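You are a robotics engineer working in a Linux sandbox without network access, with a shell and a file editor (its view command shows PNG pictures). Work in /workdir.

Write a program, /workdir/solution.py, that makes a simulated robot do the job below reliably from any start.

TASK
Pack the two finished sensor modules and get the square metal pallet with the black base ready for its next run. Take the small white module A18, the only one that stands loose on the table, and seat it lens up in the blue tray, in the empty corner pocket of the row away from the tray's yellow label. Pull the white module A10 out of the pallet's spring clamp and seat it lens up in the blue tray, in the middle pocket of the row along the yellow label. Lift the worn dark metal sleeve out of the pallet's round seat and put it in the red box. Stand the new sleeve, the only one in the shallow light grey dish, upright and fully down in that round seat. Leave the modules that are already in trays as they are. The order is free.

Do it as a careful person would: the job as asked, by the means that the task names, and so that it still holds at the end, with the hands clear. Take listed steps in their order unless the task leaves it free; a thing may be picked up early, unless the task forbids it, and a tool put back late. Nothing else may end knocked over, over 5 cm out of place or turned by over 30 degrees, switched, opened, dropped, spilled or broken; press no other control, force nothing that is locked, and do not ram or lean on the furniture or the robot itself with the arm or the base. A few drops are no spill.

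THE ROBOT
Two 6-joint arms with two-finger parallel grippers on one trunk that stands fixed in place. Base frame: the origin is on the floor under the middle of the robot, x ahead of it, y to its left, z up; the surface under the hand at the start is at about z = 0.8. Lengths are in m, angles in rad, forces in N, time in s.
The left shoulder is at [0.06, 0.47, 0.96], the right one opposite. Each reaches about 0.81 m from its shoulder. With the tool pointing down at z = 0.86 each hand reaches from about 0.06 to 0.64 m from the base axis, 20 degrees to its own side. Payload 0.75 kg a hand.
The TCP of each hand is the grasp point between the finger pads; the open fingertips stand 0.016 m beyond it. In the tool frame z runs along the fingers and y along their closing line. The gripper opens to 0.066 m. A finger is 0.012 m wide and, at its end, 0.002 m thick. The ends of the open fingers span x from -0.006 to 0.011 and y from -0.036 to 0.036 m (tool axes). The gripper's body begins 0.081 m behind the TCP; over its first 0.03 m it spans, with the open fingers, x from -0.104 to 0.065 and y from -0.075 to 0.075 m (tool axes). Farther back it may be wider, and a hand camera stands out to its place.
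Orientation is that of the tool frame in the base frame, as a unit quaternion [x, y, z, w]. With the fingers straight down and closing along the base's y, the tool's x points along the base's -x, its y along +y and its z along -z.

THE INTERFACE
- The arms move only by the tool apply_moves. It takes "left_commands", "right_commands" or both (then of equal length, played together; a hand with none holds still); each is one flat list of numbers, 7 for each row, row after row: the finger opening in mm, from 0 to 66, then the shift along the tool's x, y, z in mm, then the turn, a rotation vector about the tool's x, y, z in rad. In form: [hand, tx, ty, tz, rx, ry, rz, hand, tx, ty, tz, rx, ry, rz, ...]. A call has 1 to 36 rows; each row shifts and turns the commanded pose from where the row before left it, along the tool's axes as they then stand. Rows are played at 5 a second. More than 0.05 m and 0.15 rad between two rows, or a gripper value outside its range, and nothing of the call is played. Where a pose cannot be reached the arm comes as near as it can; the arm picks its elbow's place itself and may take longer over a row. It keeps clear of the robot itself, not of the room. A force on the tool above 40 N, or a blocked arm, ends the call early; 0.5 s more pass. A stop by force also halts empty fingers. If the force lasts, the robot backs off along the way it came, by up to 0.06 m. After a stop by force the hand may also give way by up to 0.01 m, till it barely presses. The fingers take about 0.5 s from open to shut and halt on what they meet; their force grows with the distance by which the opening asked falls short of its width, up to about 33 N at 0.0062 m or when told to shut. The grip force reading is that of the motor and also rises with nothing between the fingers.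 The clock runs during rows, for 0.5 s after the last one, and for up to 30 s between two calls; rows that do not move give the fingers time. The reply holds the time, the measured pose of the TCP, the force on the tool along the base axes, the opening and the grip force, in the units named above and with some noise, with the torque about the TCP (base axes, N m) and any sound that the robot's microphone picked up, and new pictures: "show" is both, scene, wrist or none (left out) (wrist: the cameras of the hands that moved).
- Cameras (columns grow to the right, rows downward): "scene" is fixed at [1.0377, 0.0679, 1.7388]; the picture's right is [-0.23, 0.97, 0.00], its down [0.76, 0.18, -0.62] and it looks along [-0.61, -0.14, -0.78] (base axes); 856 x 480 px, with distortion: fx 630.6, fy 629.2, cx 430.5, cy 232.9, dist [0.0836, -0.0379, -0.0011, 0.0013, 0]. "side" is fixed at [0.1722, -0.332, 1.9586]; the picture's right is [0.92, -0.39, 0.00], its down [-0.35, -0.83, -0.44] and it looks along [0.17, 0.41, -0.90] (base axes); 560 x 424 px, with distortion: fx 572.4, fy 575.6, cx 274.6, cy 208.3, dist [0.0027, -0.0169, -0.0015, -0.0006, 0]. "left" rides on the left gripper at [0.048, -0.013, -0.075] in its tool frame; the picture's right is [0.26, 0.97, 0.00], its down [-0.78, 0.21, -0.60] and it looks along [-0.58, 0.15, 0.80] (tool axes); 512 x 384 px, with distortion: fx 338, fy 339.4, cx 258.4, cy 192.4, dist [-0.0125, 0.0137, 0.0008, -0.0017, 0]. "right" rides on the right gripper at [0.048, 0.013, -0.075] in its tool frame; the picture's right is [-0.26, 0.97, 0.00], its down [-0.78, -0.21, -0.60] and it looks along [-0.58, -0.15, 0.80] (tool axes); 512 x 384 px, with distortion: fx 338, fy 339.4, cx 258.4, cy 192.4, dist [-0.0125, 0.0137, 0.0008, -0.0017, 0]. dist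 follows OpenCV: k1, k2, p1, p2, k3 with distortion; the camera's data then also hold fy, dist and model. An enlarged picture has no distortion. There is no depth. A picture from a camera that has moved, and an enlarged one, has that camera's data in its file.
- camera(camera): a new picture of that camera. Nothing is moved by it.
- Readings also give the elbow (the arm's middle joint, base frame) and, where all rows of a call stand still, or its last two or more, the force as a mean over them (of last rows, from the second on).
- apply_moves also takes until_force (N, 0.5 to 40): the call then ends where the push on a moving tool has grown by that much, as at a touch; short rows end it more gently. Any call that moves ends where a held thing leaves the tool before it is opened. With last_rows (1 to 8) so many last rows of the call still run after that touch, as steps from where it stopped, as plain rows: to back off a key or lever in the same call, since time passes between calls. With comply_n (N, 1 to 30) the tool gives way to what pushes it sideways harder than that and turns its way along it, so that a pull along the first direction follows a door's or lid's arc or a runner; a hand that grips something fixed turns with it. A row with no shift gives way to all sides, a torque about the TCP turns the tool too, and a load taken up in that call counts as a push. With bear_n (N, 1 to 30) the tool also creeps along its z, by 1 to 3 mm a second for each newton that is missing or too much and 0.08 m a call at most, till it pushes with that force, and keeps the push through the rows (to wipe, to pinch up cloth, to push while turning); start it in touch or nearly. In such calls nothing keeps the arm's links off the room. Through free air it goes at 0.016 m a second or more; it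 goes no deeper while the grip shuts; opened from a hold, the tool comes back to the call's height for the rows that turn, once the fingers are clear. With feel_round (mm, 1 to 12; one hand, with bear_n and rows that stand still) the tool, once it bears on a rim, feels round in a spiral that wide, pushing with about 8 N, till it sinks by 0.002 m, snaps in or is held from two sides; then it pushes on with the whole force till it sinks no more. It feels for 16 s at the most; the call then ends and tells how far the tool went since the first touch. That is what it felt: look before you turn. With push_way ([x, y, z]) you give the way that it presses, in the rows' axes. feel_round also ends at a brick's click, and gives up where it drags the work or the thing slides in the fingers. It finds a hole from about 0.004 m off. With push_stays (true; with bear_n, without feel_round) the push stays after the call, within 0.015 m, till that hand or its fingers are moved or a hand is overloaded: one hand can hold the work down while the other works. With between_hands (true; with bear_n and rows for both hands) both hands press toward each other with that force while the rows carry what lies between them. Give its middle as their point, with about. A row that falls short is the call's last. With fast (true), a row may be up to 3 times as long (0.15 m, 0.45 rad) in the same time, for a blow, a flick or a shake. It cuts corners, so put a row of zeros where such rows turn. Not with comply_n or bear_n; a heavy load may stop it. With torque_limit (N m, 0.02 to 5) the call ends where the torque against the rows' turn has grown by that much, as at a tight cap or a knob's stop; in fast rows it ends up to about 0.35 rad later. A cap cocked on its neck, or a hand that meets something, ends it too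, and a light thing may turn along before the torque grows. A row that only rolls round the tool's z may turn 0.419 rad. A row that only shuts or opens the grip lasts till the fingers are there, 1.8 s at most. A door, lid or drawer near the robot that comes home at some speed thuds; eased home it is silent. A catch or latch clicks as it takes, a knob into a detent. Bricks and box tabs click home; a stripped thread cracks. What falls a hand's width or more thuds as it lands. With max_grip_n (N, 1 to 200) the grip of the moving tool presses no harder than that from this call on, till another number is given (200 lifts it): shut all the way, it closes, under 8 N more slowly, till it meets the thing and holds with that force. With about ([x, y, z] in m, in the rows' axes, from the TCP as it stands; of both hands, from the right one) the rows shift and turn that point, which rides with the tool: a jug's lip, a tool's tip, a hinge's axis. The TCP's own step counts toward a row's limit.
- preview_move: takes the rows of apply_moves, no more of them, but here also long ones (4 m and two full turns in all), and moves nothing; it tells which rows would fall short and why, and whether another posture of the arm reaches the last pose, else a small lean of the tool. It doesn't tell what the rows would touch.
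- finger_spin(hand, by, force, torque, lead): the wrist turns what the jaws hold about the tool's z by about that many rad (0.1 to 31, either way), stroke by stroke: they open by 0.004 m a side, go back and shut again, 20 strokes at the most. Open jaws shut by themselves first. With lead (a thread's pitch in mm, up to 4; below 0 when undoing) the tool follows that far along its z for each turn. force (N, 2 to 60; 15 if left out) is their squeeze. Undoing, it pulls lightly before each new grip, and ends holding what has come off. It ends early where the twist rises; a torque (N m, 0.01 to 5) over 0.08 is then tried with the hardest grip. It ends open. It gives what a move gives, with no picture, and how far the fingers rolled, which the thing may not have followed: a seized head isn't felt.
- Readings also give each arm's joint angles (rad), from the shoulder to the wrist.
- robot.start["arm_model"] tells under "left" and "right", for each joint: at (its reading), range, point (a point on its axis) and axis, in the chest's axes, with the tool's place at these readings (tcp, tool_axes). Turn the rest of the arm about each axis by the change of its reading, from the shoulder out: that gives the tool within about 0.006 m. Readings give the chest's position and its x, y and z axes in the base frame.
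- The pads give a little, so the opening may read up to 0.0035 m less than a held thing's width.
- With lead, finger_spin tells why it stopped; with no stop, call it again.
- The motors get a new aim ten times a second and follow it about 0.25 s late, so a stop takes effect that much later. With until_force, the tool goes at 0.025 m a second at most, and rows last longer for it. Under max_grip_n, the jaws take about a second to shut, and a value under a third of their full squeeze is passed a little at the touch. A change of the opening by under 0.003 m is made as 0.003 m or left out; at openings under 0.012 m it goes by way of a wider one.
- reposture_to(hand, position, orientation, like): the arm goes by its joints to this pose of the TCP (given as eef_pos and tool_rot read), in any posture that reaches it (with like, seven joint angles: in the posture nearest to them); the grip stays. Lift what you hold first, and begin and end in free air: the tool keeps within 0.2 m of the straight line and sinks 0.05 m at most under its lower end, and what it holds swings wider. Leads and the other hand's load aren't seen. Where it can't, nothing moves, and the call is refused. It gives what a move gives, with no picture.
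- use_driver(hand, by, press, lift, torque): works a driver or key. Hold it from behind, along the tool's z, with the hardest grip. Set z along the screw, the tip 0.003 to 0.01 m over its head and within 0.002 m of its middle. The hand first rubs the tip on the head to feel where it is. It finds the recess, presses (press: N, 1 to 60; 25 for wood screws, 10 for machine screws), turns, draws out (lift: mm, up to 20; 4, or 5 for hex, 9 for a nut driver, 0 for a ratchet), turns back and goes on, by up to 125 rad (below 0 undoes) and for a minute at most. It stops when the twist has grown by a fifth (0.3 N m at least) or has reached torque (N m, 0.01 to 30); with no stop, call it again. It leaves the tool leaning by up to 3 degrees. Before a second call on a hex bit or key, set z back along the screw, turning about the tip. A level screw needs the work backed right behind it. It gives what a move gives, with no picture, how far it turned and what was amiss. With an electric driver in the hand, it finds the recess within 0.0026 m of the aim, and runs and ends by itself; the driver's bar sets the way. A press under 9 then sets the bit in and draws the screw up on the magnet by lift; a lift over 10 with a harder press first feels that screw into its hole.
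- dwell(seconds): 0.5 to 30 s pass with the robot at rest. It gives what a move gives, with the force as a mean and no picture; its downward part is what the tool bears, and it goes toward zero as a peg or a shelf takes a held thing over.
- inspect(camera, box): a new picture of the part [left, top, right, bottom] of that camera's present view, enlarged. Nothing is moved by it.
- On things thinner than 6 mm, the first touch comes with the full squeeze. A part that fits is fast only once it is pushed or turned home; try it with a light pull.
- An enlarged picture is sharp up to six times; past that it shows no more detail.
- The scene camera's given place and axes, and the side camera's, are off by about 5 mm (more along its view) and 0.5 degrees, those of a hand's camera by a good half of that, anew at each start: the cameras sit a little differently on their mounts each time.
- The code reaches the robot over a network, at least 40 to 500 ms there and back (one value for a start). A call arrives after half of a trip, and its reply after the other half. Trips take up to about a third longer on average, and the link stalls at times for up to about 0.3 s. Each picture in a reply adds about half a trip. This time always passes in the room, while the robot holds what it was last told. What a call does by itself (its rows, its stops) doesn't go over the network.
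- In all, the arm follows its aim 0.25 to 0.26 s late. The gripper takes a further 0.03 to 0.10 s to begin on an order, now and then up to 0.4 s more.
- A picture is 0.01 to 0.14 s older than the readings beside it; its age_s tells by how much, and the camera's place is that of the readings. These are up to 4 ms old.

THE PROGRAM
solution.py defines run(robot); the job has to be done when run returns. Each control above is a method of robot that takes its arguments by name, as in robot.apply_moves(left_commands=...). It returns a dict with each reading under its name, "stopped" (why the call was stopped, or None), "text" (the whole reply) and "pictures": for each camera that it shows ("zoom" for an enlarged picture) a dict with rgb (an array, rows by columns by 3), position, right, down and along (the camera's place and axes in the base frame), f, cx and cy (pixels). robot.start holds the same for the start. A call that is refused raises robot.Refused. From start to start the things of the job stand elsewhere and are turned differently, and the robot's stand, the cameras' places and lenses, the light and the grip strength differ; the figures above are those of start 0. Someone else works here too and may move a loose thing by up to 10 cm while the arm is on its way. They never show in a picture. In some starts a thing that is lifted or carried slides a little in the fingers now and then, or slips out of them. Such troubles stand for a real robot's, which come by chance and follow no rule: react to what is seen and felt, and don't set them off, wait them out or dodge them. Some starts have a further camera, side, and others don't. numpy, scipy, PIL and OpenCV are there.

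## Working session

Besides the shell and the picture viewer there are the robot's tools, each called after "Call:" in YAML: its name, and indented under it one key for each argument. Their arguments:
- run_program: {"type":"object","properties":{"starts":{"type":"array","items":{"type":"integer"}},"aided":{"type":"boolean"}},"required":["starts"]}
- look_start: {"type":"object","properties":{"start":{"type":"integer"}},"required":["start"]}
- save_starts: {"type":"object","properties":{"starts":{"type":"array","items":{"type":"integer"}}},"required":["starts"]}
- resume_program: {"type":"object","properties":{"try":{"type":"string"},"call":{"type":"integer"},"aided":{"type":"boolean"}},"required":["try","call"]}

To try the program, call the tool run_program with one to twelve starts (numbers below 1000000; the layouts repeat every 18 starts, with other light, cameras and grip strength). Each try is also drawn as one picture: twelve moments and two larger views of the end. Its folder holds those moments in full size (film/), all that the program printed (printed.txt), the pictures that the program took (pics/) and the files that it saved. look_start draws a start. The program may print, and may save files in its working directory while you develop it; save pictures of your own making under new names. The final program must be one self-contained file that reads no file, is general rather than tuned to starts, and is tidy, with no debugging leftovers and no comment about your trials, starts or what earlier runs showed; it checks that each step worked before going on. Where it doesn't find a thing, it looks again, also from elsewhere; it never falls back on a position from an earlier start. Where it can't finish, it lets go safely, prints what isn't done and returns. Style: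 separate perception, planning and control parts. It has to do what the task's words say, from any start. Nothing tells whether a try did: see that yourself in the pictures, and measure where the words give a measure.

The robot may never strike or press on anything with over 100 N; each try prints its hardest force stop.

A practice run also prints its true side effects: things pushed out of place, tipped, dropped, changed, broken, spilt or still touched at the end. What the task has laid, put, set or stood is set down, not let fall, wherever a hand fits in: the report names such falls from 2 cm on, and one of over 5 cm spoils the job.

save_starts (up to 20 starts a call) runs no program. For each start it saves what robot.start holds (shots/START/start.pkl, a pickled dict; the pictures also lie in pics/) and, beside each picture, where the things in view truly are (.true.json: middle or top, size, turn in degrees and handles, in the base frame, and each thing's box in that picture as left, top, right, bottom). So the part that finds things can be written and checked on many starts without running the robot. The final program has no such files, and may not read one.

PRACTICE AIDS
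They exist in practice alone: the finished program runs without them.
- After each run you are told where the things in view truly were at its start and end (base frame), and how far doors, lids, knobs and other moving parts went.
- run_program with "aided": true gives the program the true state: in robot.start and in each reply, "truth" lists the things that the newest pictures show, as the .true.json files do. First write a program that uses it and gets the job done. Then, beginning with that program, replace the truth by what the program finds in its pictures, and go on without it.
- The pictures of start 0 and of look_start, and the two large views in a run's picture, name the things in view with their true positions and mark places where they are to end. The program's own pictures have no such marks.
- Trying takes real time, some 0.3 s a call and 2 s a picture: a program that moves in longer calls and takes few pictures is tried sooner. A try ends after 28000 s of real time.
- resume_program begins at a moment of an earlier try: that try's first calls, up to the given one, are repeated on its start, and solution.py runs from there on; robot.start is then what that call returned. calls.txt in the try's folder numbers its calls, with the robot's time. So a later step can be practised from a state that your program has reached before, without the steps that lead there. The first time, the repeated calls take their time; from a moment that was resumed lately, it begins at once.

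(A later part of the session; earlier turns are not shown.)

```bash
cd /workdir; cat > tab.py <<'E'
import json,pickle,sys,glob,os
for i in (sorted(int(os.path.basename(d)) for d in glob.glob('shots/*')) if len(sys.argv)<2 else map(int,sys.argv[1:])):
    s=pickle.load(open(f'shots/{i}/start.pkl','rb'))
    t=json.load(open(f'shots/{i}/pics/000_scene.true.json'))['things']
    print(i, list(s['pictures']), 'L',s['left_eef_pos'],'R',s['right_eef_pos'],'chest',s['chest position'], s['chest axes'][0],'scene',s['pictures']['scene']['position'], s['pictures']['scene']['rgb'].shape)
    for x in t:
        if 'button' in x['name'] or 'switch' in x['name']: continue
        print('    ',x['name'],x.get('centre',x.get('top')),x.get('yaw'),x.get('size'), x.get('axis',''))
E
python3 tab.py
```

```text
0 ['scene', 'right', 'left', 'side'] L [0.2988, 0.1895, 1.1053] R [0.37, -0.6623, 1.0656] chest [0.0001, -0.0, 0.96] [1.0, -0.0002, 0.0] scene [1.0377 0.0679 1.7388] (480, 856, 3)
     sensor module [0.564, -0.031, 0.814] 37.0 [0.034, 0.022, 0.027] 
     blue module tray back right pocket [0.448, -0.124, 0.805] -90.0 [0.037, 0.025] 
     sensor module [0.381, 0.126, 0.872] -90.0 [0.034, 0.022, 0.027] 
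     blue module tray front middle pocket [0.394, -0.07, 0.805] -90.0 [0.037, 0.025] 
     worn lens sleeve [0.432, 0.142, 0.858] -90.0 [0.015, 0.014, 0.023] 
     red reject box [0.408, 0.353, 0.817] -44.0 [0.084, 0.115, 0.034] 
     lens sleeve [0.606, 0.185, 0.815] -90.0 [0.015, 0.014, 0.023] 
     round pallet seat [0.432, 0.142, 0.847] -90.0 [0.017, 0.017] 
     nest jaw [0.391, 0.095, 0.852] None None [-1.0, 0.0, 0.0]
     workpiece pallet [0.411, 0.13, 0.835] -90.0 [0.16, 0.16, 0.07] 
1 ['scene', 'right', 'left', 'side'] L [0.2715, 0.2272, 1.1576] R [0.345, -0.079, 1.0314] chest [-0.0001, -0.0001, 0.9601] [1.0, 0.0, 0.0] scene [0.9002 0.5725 1.4328] (480, 856, 3)
     sensor module [0.602, 0.039, 0.814] -76.0 [0.034, 0.022, 0.027] 
     blue module tray back right pocket [0.362, -0.124, 0.805] -90.0 [0.037, 0.025] 
     sensor module [0.295, 0.126, 0.872] -90.0 [0.034, 0.022, 0.027] 
     blue module tray front middle pocket [0.308, -0.07, 0.805] -90.0 [0.037, 0.025] 
     worn lens sleeve [0.346, 0.142, 0.858] -90.0 [0.015, 0.014, 0.023] 
     red reject box [0.323, 0.372, 0.817] -167.0 [0.084, 0.115, 0.034] 
     lens sleeve [0.52, 0.185, 0.815] -90.0 [0.015, 0.014, 0.023] 
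     round pallet seat [0.346, 0.142, 0.847] -90.0 [0.017, 0.017] 
     sensor module [0.362, -0.016, 0.819] -90.0 [0.034, 0.022, 0.027] 
     blue module tray [0.335, -0.07, 0.807] -90.0 [0.17, 0.12, 0.014] 
     nest jaw [0.305, 0.095, 0.852] None None [-1.0, 0.0, 0.0]
     workpiece pallet [0.325, 0.13, 0.835] -90.0 [0.16, 0.16, 0.07] 
     sensor module [0.522, -0.269, 0.819] -88.0 [0.034, 0.022, 0.027] 
     sensor module [0.576, -0.267, 0.819] -88.0 [0.034, 0.022, 0.027] 
     sensor module [0.523, -0.323, 0.819] -88.0 [0.034, 0.022, 0.027] 
     black module tray [0.55, -0.322, 0.807] -88.0 [0.17, 0.12, 0.014] 
2 ['scene', 'right', 'left', 'side'] L [0.267, 0.2329, 1.1639] R [0.3525, -0.0357, 1.0306] chest [-0.0001, -0.0, 0.96] [1.0, 0.0, 0.0] scene [0.8184 0.0917 1.6494] (480, 856, 3)
     sensor module [0.517, -0.031, 0.814] 176.0 [0.034, 0.022, 0.027] 
     blue module tray back right pocket [0.369, -0.124, 0.805] -90.0 [0.037, 0.025] 
     sensor module [0.302, 0.126, 0.872] -90.0 [0.034, 0.022, 0.027] 
     blue module tray front middle pocket [0.315, -0.07, 0.805] -90.0 [0.037, 0.025] 
     worn lens sleeve [0.353, 0.142, 0.858] -90.0 [0.015, 0.014, 0.023] 
     red reject box [0.418, 0.42, 0.817] 123.0 [0.084, 0.115, 0.034] 
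     lens sleeve [0.527, 0.185, 0.815] -90.0 [0.015, 0.014, 0.023] 
     round pallet seat [0.353, 0.142, 0.847] -90.0 [0.017, 0.017] 
     sensor module [0.369, -0.016, 0.819] -90.0 [0.034, 0.022, 0.027] 
     nest jaw [0.312, 0.095, 0.852] None None [-1.0, 0.0, 0.0]
     blue module tray [0.342, -0.07, 0.807] -90.0 [0.17, 0.12, 0.014] 
     workpiece pallet [0.332, 0.13, 0.835] -90.0 [0.16, 0.16, 0.07] 
     sensor module [0.529, -0.269, 0.819] -88.0 [0.034, 0.022, 0.027] 
     sleeve dish [0.527, 0.185, 0.808] -86.0 [0.11, 0.08, 0.016] 
     sensor module [0.583, -0.267, 0.819] -88.0 [0.034, 0.022, 0.027] 
     sensor module [0.53, -0.323, 0.819] -88.0 [0.034, 0.022, 0.027] 
3 ['scene', 'right', 'left', 'side'] L [0.3261, 0.262, 1.0933] R [0.3517, -0.0378, 1.0318] chest [0.0002, -0.0001, 0.96] [1.0, -0.0002, 0.0] scene [0.5225 0.5731 1.6662] (480, 856, 3)
     sensor module [0.484, -0.002, 0.814] 19.0 [0.034, 0.022, 0.027] 
     blue module tray back right pocket [0.327, -0.124, 0.805] -90.0 [0.037, 0.025] 
     sensor module [0.26, 0.126, 0.872] -90.0 [0.034, 0.022, 0.027] 
     blue module tray front middle pocket [0.273, -0.07, 0.805] -90.0 [0.037, 0.025] 
     worn lens sleeve [0.311, 0.142, 0.858] -90.0 [0.015, 0.014, 0.023] 
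     red reject box [0.317, 0.416, 0.817] 7.0 [0.084, 0.115, 0.034] 
     lens sleeve [0.485, 0.185, 0.815] -90.0 [0.015, 0.014, 0.023] 
     round pallet seat [0.311, 0.142, 0.847] -90.0 [0.017, 0.017] 
     sensor module [0.327, -0.016, 0.819] -90.0 [0.034, 0.022, 0.027] 
     blue module tray [0.3, -0.07, 0.807] -90.0 [0.17, 0.12, 0.014] 
     nest jaw [0.27, 0.095, 0.852] None None [-1.0, 0.0, 0.0]
     workpiece pallet [0.29, 0.13, 0.835] -90.0 [0.16, 0.16, 0.07] 
     pressure knob [0.535, 0.37, 0.866] None None [0.0, 0.0, -1.0]
     sleeve dish [0.485, 0.185, 0.808] -86.0 [0.11, 0.08, 0.016] 
     sensor module [0.487, -0.269, 0.819] -89.0 [0.034, 0.022, 0.027] 
     sensor module [0.541, -0.267, 0.819] -89.0 [0.034, 0.022, 0.027] 
4 ['scene', 'right', 'left', 'side'] L [0.2911, 0.2023, 1.1269] R [0.2862, -0.0462, 1.07] chest [-0.0, 0.0002, 0.9601] [1.0, -0.0002, 0.0] scene [ 1.2092 -0.1153  1.6756] (480, 856, 3)
     sensor module [0.45, 0.037, 0.814] -74.0 [0.034, 0.022, 0.027] 
     blue module tray back right pocket [0.363, -0.124, 0.805] -90.0 [0.037, 0.025] 
     sensor module [0.296, 0.126, 0.872] -90.0 [0.034, 0.022, 0.027] 
     blue module tray front middle pocket [0.309, -0.07, 0.805] -90.0 [0.037, 0.025] 
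     worn lens sleeve [0.347, 0.142, 0.858] -90.0 [0.015, 0.014, 0.023] 
     red reject box [0.334, 0.365, 0.817] -112.0 [0.084, 0.115, 0.034] 
     lens sleeve [0.521, 0.185, 0.815] -90.0 [0.015, 0.014, 0.023] 
     round pallet seat [0.347, 0.142, 0.847] -90.0 [0.017, 0.017] 
     nest jaw [0.306, 0.095, 0.852] None None [-1.0, 0.0, 0.0]
     sensor module [0.363, -0.016, 0.819] -90.0 [0.034, 0.022, 0.027] 
     blue module tray [0.336, -0.07, 0.807] -90.0 [0.17, 0.12, 0.014] 
     workpiece pallet [0.326, 0.13, 0.835] -90.0 [0.16, 0.16, 0.07] 
     sleeve dish [0.521, 0.185, 0.808] -86.0 [0.11, 0.08, 0.016] 
     sensor module [0.523, -0.269, 0.819] -89.0 [0.034, 0.022, 0.027] 
     pressure knob [0.585, 0.37, 0.866] None None [0.0, 0.0, -1.0]
     sensor module [0.524, -0.323, 0.819] -89.0 [0.034, 0.022, 0.027] 
5 ['scene', 'right', 'left', 'side'] L [0.2836, 0.2121, 1.1515] R [0.3533, -0.0304, 1.0301] chest [0.0001, -0.0002, 0.9599] [1.0, 0.0, 0.0] scene [0.652  0.5993 1.5104] (480, 856, 3)
     sensor module [0.575, 0.077, 0.814] 3.0 [0.034, 0.022, 0.027] 
     blue module tray back right pocket [0.425, -0.124, 0.805] -90.0 [0.037, 0.025] 
     sensor module [0.358, 0.126, 0.872] -90.0 [0.034, 0.022, 0.027] 
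     blue module tray front middle pocket [0.371, -0.07, 0.805] -90.0 [0.037, 0.025] 
     worn lens sleeve [0.409, 0.142, 0.858] -90.0 [0.015, 0.014, 0.023] 
     red reject box [0.312, 0.339, 0.817] -100.0 [0.084, 0.115, 0.034] 
     lens sleeve [0.583, 0.185, 0.815] -90.0 [0.015, 0.014, 0.023] 
     round pallet seat [0.409, 0.142, 0.847] -90.0 [0.017, 0.017] 
     nest jaw [0.368, 0.095, 0.852] None None [-1.0, 0.0, 0.0]
     sensor module [0.425, -0.016, 0.819] -90.0 [0.034, 0.022, 0.027] 
     blue module tray [0.398, -0.07, 0.807] -90.0 [0.17, 0.12, 0.014] 
     workpiece pallet [0.388, 0.13, 0.835] -90.0 [0.16, 0.16, 0.07] 
     sleeve dish [0.583, 0.185, 0.808] -86.0 [0.11, 0.08, 0.016] 
     sensor module [0.585, -0.269, 0.819] -88.0 [0.034, 0.022, 0.027] 
     pressure knob [0.535, 0.37, 0.866] None None [0.0, 0.0, -1.0]
     sensor module [0.639, -0.267, 0.819] -88.0 [0.034, 0.022, 0.027] 
6 ['scene', 'right', 'left', 'side'] L [0.3362, 0.2928, 1.0742] R [0.3516, -0.0459, 1.0312] chest [-0.0001, -0.0001, 0.9599] [1.0, -0.0002, 0.0] scene [0.8762 0.755  1.8393] (480, 856, 3)
     sensor module [0.493, -0.086, 0.814] 79.0 [0.034, 0.022, 0.027] 
     blue module tray back right pocket [0.348, -0.074, 0.805] -90.0 [0.037, 0.025] 
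     sensor module [0.281, 0.176, 0.872] -90.0 [0.034, 0.022, 0.027] 
     blue module tray front middle pocket [0.294, -0.02, 0.805] -90.0 [0.037, 0.025] 
     worn lens sleeve [0.332, 0.192, 0.858] -90.0 [0.015, 0.014, 0.023] 
     red reject box [0.363, 0.466, 0.817] 84.0 [0.084, 0.115, 0.034] 
     lens sleeve [0.506, 0.235, 0.815] -90.0 [0.015, 0.014, 0.023] 
     round pallet seat [0.332, 0.192, 0.847] -90.0 [0.017, 0.017] 
     blue module tray [0.321, -0.02, 0.807] -90.0 [0.17, 0.12, 0.014] 
     sensor module [0.348, 0.034, 0.819] -90.0 [0.034, 0.022, 0.027] 
     nest jaw [0.291, 0.145, 0.852] None None [-1.0, 0.0, 0.0]
     workpiece pallet [0.311, 0.18, 0.835] -90.0 [0.16, 0.16, 0.07] 
     sleeve dish [0.506, 0.235, 0.808] -86.0 [0.11, 0.08, 0.016] 
     sensor module [0.508, -0.219, 0.819] -89.0 [0.034, 0.022, 0.027] 
     pressure knob [0.585, 0.42, 0.866] None None [0.0, 0.0, -1.0]
     sensor module [0.562, -0.217, 0.819] -89.0 [0.034, 0.022, 0.027] 
7 ['scene', 'right', 'left', 'side'] L [0.3407, 0.2436, 1.0632] R [0.3522, -0.0374, 1.031] chest [-0.0001, -0.0, 0.9598] [1.0, 0.0, 0.0] scene [ 1.0297 -0.0556  1.4897] (480, 856, 3)
     sensor module [0.602, 0.033, 0.814] -109.0 [0.034, 0.022, 0.027] 
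     blue module tray back right pocket [0.522, -0.124, 0.805] -90.0 [0.037, 0.025] 
     sensor module [0.455, 0.126, 0.872] -90.0 [0.034, 0.022, 0.027] 
     blue module tray front middle pocket [0.468, -0.07, 0.805] -90.0 [0.037, 0.025] 
     worn lens sleeve [0.506, 0.142, 0.858] -90.0 [0.015, 0.014, 0.023] 
     red reject box [0.379, 0.405, 0.817] 142.0 [0.084, 0.115, 0.034] 
     lens sleeve [0.68, 0.185, 0.815] -90.0 [0.015, 0.014, 0.023] 
     round pallet seat [0.506, 0.142, 0.847] -90.0 [0.017, 0.017] 
     nest jaw [0.465, 0.095, 0.852] None None [-1.0, 0.0, 0.0]
     blue module tray [0.495, -0.07, 0.807] -90.0 [0.17, 0.12, 0.014] 
     sensor module [0.522, -0.016, 0.819] -90.0 [0.034, 0.022, 0.027] 
     workpiece pallet [0.485, 0.13, 0.835] -90.0 [0.16, 0.16, 0.07] 
     pressure knob [0.635, 0.37, 0.866] None None [0.0, 0.0, -1.0]
     air valve lever [0.635, 0.471, 0.865] None None [0.0, 0.0, 1.0]
     sleeve dish [0.68, 0.185, 0.808] -86.0 [0.11, 0.08, 0.016] 
8 ['scene', 'right', 'left', 'side'] L [0.2716, 0.227, 1.1403] R [0.3776, -0.6483, 1.0583] chest [0.0, 0.0001, 0.9601] [1.0, -0.0002, 0.0] scene [0.6724 0.3964 1.786 ] (480, 856, 3)
     sensor module [0.576, -0.017, 0.814] -140.0 [0.034, 0.022, 0.027] 
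     blue module tray back right pocket [0.347, -0.124, 0.805] -90.0 [0.037, 0.025] 
     sensor module [0.28, 0.126, 0.872] -90.0 [0.034, 0.022, 0.027] 
     blue module tray front middle pocket [0.293, -0.07, 0.805] -90.0 [0.037, 0.025] 
     worn lens sleeve [0.331, 0.142, 0.858] -90.0 [0.015, 0.014, 0.023] 
     red reject box [0.414, 0.36, 0.817] 171.0 [0.084, 0.115, 0.034] 
     lens sleeve [0.505, 0.185, 0.815] -90.0 [0.015, 0.014, 0.023] 
     round pallet seat [0.331, 0.142, 0.847] -90.0 [0.017, 0.017] 
     nest jaw [0.29, 0.095, 0.852] None None [-1.0, 0.0, 0.0]
     workpiece pallet [0.31, 0.13, 0.835] -90.0 [0.16, 0.16, 0.07] 
9 ['scene', 'right', 'left', 'side'] L [0.3841, 0.2466, 1.0336] R [0.3485, -0.0653, 1.0318] chest [-0.0003, -0.0001, 0.9599] [1.0, -0.0002, 0.0] scene [1.0105 0.2125 1.391 ] (480, 856, 3)
     sensor module [0.491, 0.049, 0.814] -72.0 [0.034, 0.022, 0.027] 
     blue module tray back right pocket [0.391, -0.124, 0.805] -90.0 [0.037, 0.025] 
     sensor module [0.324, 0.126, 0.872] -90.0 [0.034, 0.022, 0.027] 
     blue module tray front middle pocket [0.337, -0.07, 0.805] -90.0 [0.037, 0.025] 
     worn lens sleeve [0.375, 0.142, 0.858] -90.0 [0.015, 0.014, 0.023] 
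     red reject box [0.408, 0.352, 0.817] -95.0 [0.084, 0.115, 0.034] 
     lens sleeve [0.549, 0.185, 0.815] -90.0 [0.015, 0.014, 0.023] 
     round pallet seat [0.375, 0.142, 0.847] -90.0 [0.017, 0.017] 
     blue module tray [0.364, -0.07, 0.807] -90.0 [0.17, 0.12, 0.014] 
     sensor module [0.391, -0.016, 0.819] -90.0 [0.034, 0.022, 0.027] 
     workpiece pallet [0.354, 0.13, 0.835] -90.0 [0.16, 0.16, 0.07] 
     nest jaw [0.334, 0.095, 0.852] None None [-1.0, 0.0, 0.0]
     pressure knob [0.535, 0.37, 0.866] None None [0.0, 0.0, -1.0]
     sleeve dish [0.549, 0.185, 0.808] -86.0 [0.11, 0.08, 0.016] 
     air valve lever [0.535, 0.471, 0.865] None None [0.0, 0.0, 1.0]
     sensor module [0.551, -0.269, 0.819] -89.0 [0.034, 0.022, 0.027] 
10 ['scene', 'right', 'left', 'side'] L [0.4027, 0.3577, 1.0867] R [0.3447, -0.0782, 1.0316] chest [0.0, -0.0, 0.9599] [1.0, 0.0, 0.0] scene [0.7938 0.5277 1.5425] (480, 856, 3)
     sensor module [0.564, 0.072, 0.814] 140.0 [0.034, 0.022, 0.027] 
     blue module tray back right pocket [0.441, -0.124, 0.805] -90.0 [0.037, 0.025] 
     sensor module [0.374, 0.126, 0.872] -90.0 [0.034, 0.022, 0.027] 
     blue module tray front middle pocket [0.387, -0.07, 0.805] -90.0 [0.037, 0.025] 
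     worn lens sleeve [0.425, 0.142, 0.858] -90.0 [0.015, 0.014, 0.023] 
     red reject box [0.312, 0.386, 0.817] 146.0 [0.084, 0.115, 0.034] 
     lens sleeve [0.599, 0.185, 0.815] -90.0 [0.015, 0.014, 0.023] 
     round pallet seat [0.425, 0.142, 0.847] -90.0 [0.017, 0.017] 
     blue module tray [0.414, -0.07, 0.807] -90.0 [0.17, 0.12, 0.014] 
     sensor module [0.441, -0.016, 0.819] -90.0 [0.034, 0.022, 0.027] 
     pressure knob [0.535, 0.37, 0.866] None None [0.0, 0.0, -1.0]
     nest jaw [0.384, 0.095, 0.852] None None [-1.0, 0.0, 0.0]
     air valve lever [0.535, 0.471, 0.865] None None [0.0, 0.0, 1.0]
     workpiece pallet [0.404, 0.13, 0.835] -90.0 [0.16, 0.16, 0.07] 
     alcohol dispenser dish [0.515, 0.6, 0.863] None None [0.0, 0.0, -1.0]
     alcohol dispenser [0.515, 0.6, 0.827] -90.0 [0.058, 0.058, 0.055] 
11 ['scene', 'right', 'left', 'side'] L [0.3429, 0.0897, 1.0326] R [0.286, -0.2092, 1.1365] chest [-0.0001, -0.0, 0.9598] [1.0, 0.0, 0.0] scene [0.7453 0.4867 1.4381] (480, 856, 3)
     sensor module [0.657, -0.156, 0.814] -63.0 [0.034, 0.022, 0.027] 
     blue module tray back right pocket [0.436, -0.324, 0.805] -90.0 [0.037, 0.025] 
     sensor module [0.369, -0.074, 0.872] -90.0 [0.034, 0.022, 0.027] 
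     blue module tray front middle pocket [0.382, -0.27, 0.805] -90.0 [0.037, 0.025] 
     worn lens sleeve [0.42, -0.058, 0.858] -90.0 [0.015, 0.014, 0.023] 
     red reject box [0.458, 0.133, 0.817] -34.0 [0.084, 0.115, 0.034] 
     lens sleeve [0.594, -0.015, 0.815] -90.0 [0.015, 0.014, 0.023] 
     round pallet seat [0.42, -0.058, 0.847] -90.0 [0.017, 0.017] 
     workpiece pallet [0.399, -0.07, 0.835] -90.0 [0.16, 0.16, 0.07] 
     nest jaw [0.379, -0.105, 0.852] None None [-1.0, 0.0, 0.0]
     pressure knob [0.585, 0.17, 0.866] None None [0.0, 0.0, -1.0]
     air valve lever [0.585, 0.271, 0.865] None None [0.0, 0.0, 1.0]
     sleeve dish [0.594, -0.015, 0.808] -86.0 [0.11, 0.08, 0.016] 
     sensor module [0.436, -0.216, 0.819] -90.0 [0.034, 0.022, 0.027] 
     blue module tray [0.409, -0.27, 0.807] -90.0 [0.17, 0.12, 0.014] 
     alcohol dispenser dish [0.565, 0.4, 0.863] None None [0.0, 0.0, -1.0]
12 ['scene', 'right', 'left', 'side'] L [0.4388, 0.3123, 1.0327] R [0.3509, -0.044, 1.0314] chest [0.0001, -0.0001, 0.96] [1.0, -0.0002, 0.0] scene [0.9384 0.0192 1.4133] (480, 856, 3)
     sensor module [0.411, 0.008, 0.814] 11.0 [0.034, 0.022, 0.027] 
     blue module tray back right pocket [0.316, -0.124, 0.805] -90.0 [0.037, 0.025] 
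     sensor module [0.249, 0.126, 0.872] -90.0 [0.034, 0.022, 0.027] 
     blue module tray front middle pocket [0.262, -0.07, 0.805] -90.0 [0.037, 0.025] 
     worn lens sleeve [0.3, 0.142, 0.858] -90.0 [0.015, 0.014, 0.023] 
     red reject box [0.389, 0.359, 0.817] 4.0 [0.084, 0.115, 0.034] 
     lens sleeve [0.474, 0.185, 0.815] -90.0 [0.015, 0.014, 0.023] 
     round pallet seat [0.3, 0.142, 0.847] -90.0 [0.017, 0.017] 
     pressure knob [0.535, 0.37, 0.866] None None [0.0, 0.0, -1.0]
     sensor module [0.316, -0.016, 0.819] -90.0 [0.034, 0.022, 0.027] 
     blue module tray [0.289, -0.07, 0.807] -90.0 [0.17, 0.12, 0.014] 
     nest jaw [0.259, 0.095, 0.852] None None [-1.0, 0.0, 0.0]
     air valve lever [0.535, 0.471, 0.865] None None [0.0, 0.0, 1.0]
     sleeve dish [0.474, 0.185, 0.808] -86.0 [0.11, 0.08, 0.016] 
     workpiece pallet [0.279, 0.13, 0.835] -90.0 [0.16, 0.16, 0.07] 
     hex key [0.579, 0.17, 0.802] -78.0 [0.095, 0.036, 0.005] 
13 ['scene', 'right', 'left', 'side'] L [0.3214, 0.1498, 1.0324] R [0.3311, -0.1259, 1.0329] chest [-0.0, -0.0001, 0.9598] [1.0, 0.0, 0.0] scene [0.9715 0.3062 1.3877] (480, 856, 3)
     sensor module [0.427, -0.081, 0.814] 25.0 [0.034, 0.022, 0.027] 
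     blue module tray back right pocket [0.351, -0.174, 0.805] -90.0 [0.037, 0.025] 
     sensor module [0.284, 0.076, 0.872] -90.0 [0.034, 0.022, 0.027] 
     blue module tray front middle pocket [0.297, -0.12, 0.805] -90.0 [0.037, 0.025] 
     worn lens sleeve [0.335, 0.092, 0.858] -90.0 [0.015, 0.014, 0.023] 
     red reject box [0.347, 0.353, 0.817] -57.0 [0.084, 0.115, 0.034] 
     lens sleeve [0.509, 0.135, 0.815] -90.0 [0.015, 0.014, 0.023] 
     round pallet seat [0.335, 0.092, 0.847] -90.0 [0.017, 0.017] 
     nest jaw [0.294, 0.045, 0.852] None None [-1.0, 0.0, 0.0]
     workpiece pallet [0.314, 0.08, 0.835] -90.0 [0.16, 0.16, 0.07] 
     sensor module [0.351, -0.066, 0.819] -90.0 [0.034, 0.022, 0.027] 
     blue module tray [0.324, -0.12, 0.807] -90.0 [0.17, 0.12, 0.014] 
     sleeve dish [0.509, 0.135, 0.808] -86.0 [0.11, 0.08, 0.016] 
     sensor module [0.511, -0.319, 0.819] -88.0 [0.034, 0.022, 0.027] 
     pressure knob [0.585, 0.32, 0.866] None None [0.0, 0.0, -1.0]
     hex key [0.614, 0.12, 0.802] -78.0 [0.095, 0.036, 0.005] 
14 ['scene', 'right', 'left', 'side'] L [0.3476, 0.2332, 1.0668] R [0.2839, -0.0602, 1.0836] chest [0.0, 0.0001, 0.96] [1.0, -0.0002, 0.0] scene [0.6396 0.5741 1.5137] (480, 856, 3)
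     sensor module [0.564, 0.03, 0.814] 163.0 [0.034, 0.022, 0.027] 
     blue module tray back right pocket [0.47, -0.174, 0.805] -90.0 [0.037, 0.025] 
     sensor module [0.403, 0.076, 0.872] -90.0 [0.034, 0.022, 0.027] 
     blue module tray front middle pocket [0.416, -0.12, 0.805] -90.0 [0.037, 0.025] 
     worn lens sleeve [0.454, 0.092, 0.858] -90.0 [0.015, 0.014, 0.023] 
     red reject box [0.396, 0.267, 0.817] -92.0 [0.084, 0.115, 0.034] 
     lens sleeve [0.628, 0.135, 0.815] -90.0 [0.015, 0.014, 0.023] 
     round pallet seat [0.454, 0.092, 0.847] -90.0 [0.017, 0.017] 
     nest jaw [0.413, 0.045, 0.852] None None [-1.0, 0.0, 0.0]
     workpiece pallet [0.433, 0.08, 0.835] -90.0 [0.16, 0.16, 0.07] 
     pressure knob [0.585, 0.32, 0.866] None None [0.0, 0.0, -1.0]
     blue module tray [0.443, -0.12, 0.807] -90.0 [0.17, 0.12, 0.014] 
     sensor module [0.47, -0.066, 0.819] -90.0 [0.034, 0.022, 0.027] 
     air valve lever [0.585, 0.421, 0.865] None None [0.0, 0.0, 1.0]
     sleeve dish [0.628, 0.135, 0.808] -86.0 [0.11, 0.08, 0.016] 
     alcohol dispenser dish [0.565, 0.55, 0.863] None None [0.0, 0.0, -1.0]
15 ['scene', 'right', 'left', 'side'] L [0.348, 0.0669, 1.032] R [0.3217, -0.2671, 1.0552] chest [-0.0001, -0.0, 0.96] [1.0, -0.0002, 0.0] scene [0.8361 0.4673 1.4501] (480, 856, 3)
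     sensor module [0.642, -0.106, 0.814] 128.0 [0.034, 0.022, 0.027] 
     blue module tray back right pocket [0.444, -0.324, 0.805] -90.0 [0.037, 0.025] 
     sensor module [0.377, -0.074, 0.872] -90.0 [0.034, 0.022, 0.027] 
     blue module tray front middle pocket [0.39, -0.27, 0.805] -90.0 [0.037, 0.025] 
     worn lens sleeve [0.428, -0.058, 0.858] -90.0 [0.015, 0.014, 0.023] 
     red reject box [0.303, 0.13, 0.817] -140.0 [0.084, 0.115, 0.034] 
     lens sleeve [0.602, -0.015, 0.815] -90.0 [0.015, 0.014, 0.023] 
     round pallet seat [0.428, -0.058, 0.847] -90.0 [0.017, 0.017] 
     workpiece pallet [0.407, -0.07, 0.835] -90.0 [0.16, 0.16, 0.07] 
     nest jaw [0.387, -0.105, 0.852] None None [-1.0, 0.0, 0.0]
     blue module tray [0.417, -0.27, 0.807] -90.0 [0.17, 0.12, 0.014] 
     sensor module [0.444, -0.216, 0.819] -90.0 [0.034, 0.022, 0.027] 
     pressure knob [0.585, 0.17, 0.866] None None [0.0, 0.0, -1.0]
     sleeve dish [0.602, -0.015, 0.808] -86.0 [0.11, 0.08, 0.016] 
     air valve lever [0.585, 0.271, 0.865] None None [0.0, 0.0, 1.0]
     sensor module [0.604, -0.469, 0.819] -89.0 [0.034, 0.022, 0.027] 
16 ['scene', 'right', 'left', 'side'] L [0.321, 0.2692, 1.125] R [0.3501, -0.0519, 1.0304] chest [0.0, -0.0002, 0.96] [1.0, -0.0002, 0.0] scene [0.9655 0.4739 1.4202] (480, 856, 3)
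     sensor module [0.551, 0.007, 0.814] -52.0 [0.034, 0.022, 0.027] 
     blue module tray back right pocket [0.476, -0.074, 0.805] -90.0 [0.037, 0.025] 
     sensor module [0.409, 0.176, 0.872] -90.0 [0.034, 0.022, 0.027] 
     blue module tray front middle pocket [0.422, -0.02, 0.805] -90.0 [0.037, 0.025] 
     worn lens sleeve [0.46, 0.192, 0.858] -90.0 [0.015, 0.014, 0.023] 
     red reject box [0.374, 0.375, 0.817] 125.0 [0.084, 0.115, 0.034] 
     lens sleeve [0.634, 0.235, 0.815] -90.0 [0.015, 0.014, 0.023] 
     round pallet seat [0.46, 0.192, 0.847] -90.0 [0.017, 0.017] 
     blue module tray [0.449, -0.02, 0.807] -90.0 [0.17, 0.12, 0.014] 
     sensor module [0.476, 0.034, 0.819] -90.0 [0.034, 0.022, 0.027] 
     nest jaw [0.419, 0.145, 0.852] None None [-1.0, 0.0, 0.0]
     workpiece pallet [0.439, 0.18, 0.835] -90.0 [0.16, 0.16, 0.07] 
     sensor module [0.636, -0.219, 0.819] -89.0 [0.034, 0.022, 0.027] 
     sensor module [0.637, -0.273, 0.819] -89.0 [0.034, 0.022, 0.027] 
     pressure knob [0.635, 0.42, 0.866] None None [0.0, 0.0, -1.0]
     sensor module [0.69, -0.217, 0.819] -89.0 [0.034, 0.022, 0.027] 
17 ['scene', 'right', 'left', 'side'] L [0.2734, 0.0968, 1.0599] R [0.3163, -0.7268, 1.0209] chest [-0.0002, 0.0001, 0.9601] [1.0, 0.0, 0.0] scene [0.7645 0.4774 1.6593] (480, 856, 3)
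     sensor module [0.602, -0.24, 0.814] -74.0 [0.034, 0.022, 0.027] 
     blue module tray back right pocket [0.482, -0.224, 0.805] -90.0 [0.037, 0.025] 
     sensor module [0.415, 0.026, 0.872] -90.0 [0.034, 0.022, 0.027] 
     blue module tray front middle pocket [0.428, -0.17, 0.805] -90.0 [0.037, 0.025] 
     worn lens sleeve [0.466, 0.042, 0.858] -90.0 [0.015, 0.014, 0.023] 
     red reject box [0.528, 0.284, 0.817] -178.0 [0.084, 0.115, 0.034] 
     lens sleeve [0.64, 0.085, 0.815] -90.0 [0.015, 0.014, 0.023] 
     round pallet seat [0.466, 0.042, 0.847] -90.0 [0.017, 0.017] 
     nest jaw [0.425, -0.005, 0.852] None None [-1.0, 0.0, 0.0]
     workpiece pallet [0.445, 0.03, 0.835] -90.0 [0.16, 0.16, 0.07] 
     sensor module [0.482, -0.116, 0.819] -90.0 [0.034, 0.022, 0.027] 
```

```bash
cd /workdir; mkdir -p v; python3 -c "
import cv2,numpy as np
for k in range(3):
    ims=[cv2.imread(f'shots/{i}/pics/000_scene.png') for i in range(6*k,6*k+6)]
    for i,m in enumerate(ims): cv2.putText(m,str(6*k+i),(10,30),0,1,(0,255,255),2)
    ims=[cv2.resize(m,(856,480)) for m in ims]
    cv2.imwrite(f'v/sc{k}.png',np.vstack([np.hstack(ims[j:j+2]) for j in (0,2,4)]))
"
```

```text
(no output)
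```

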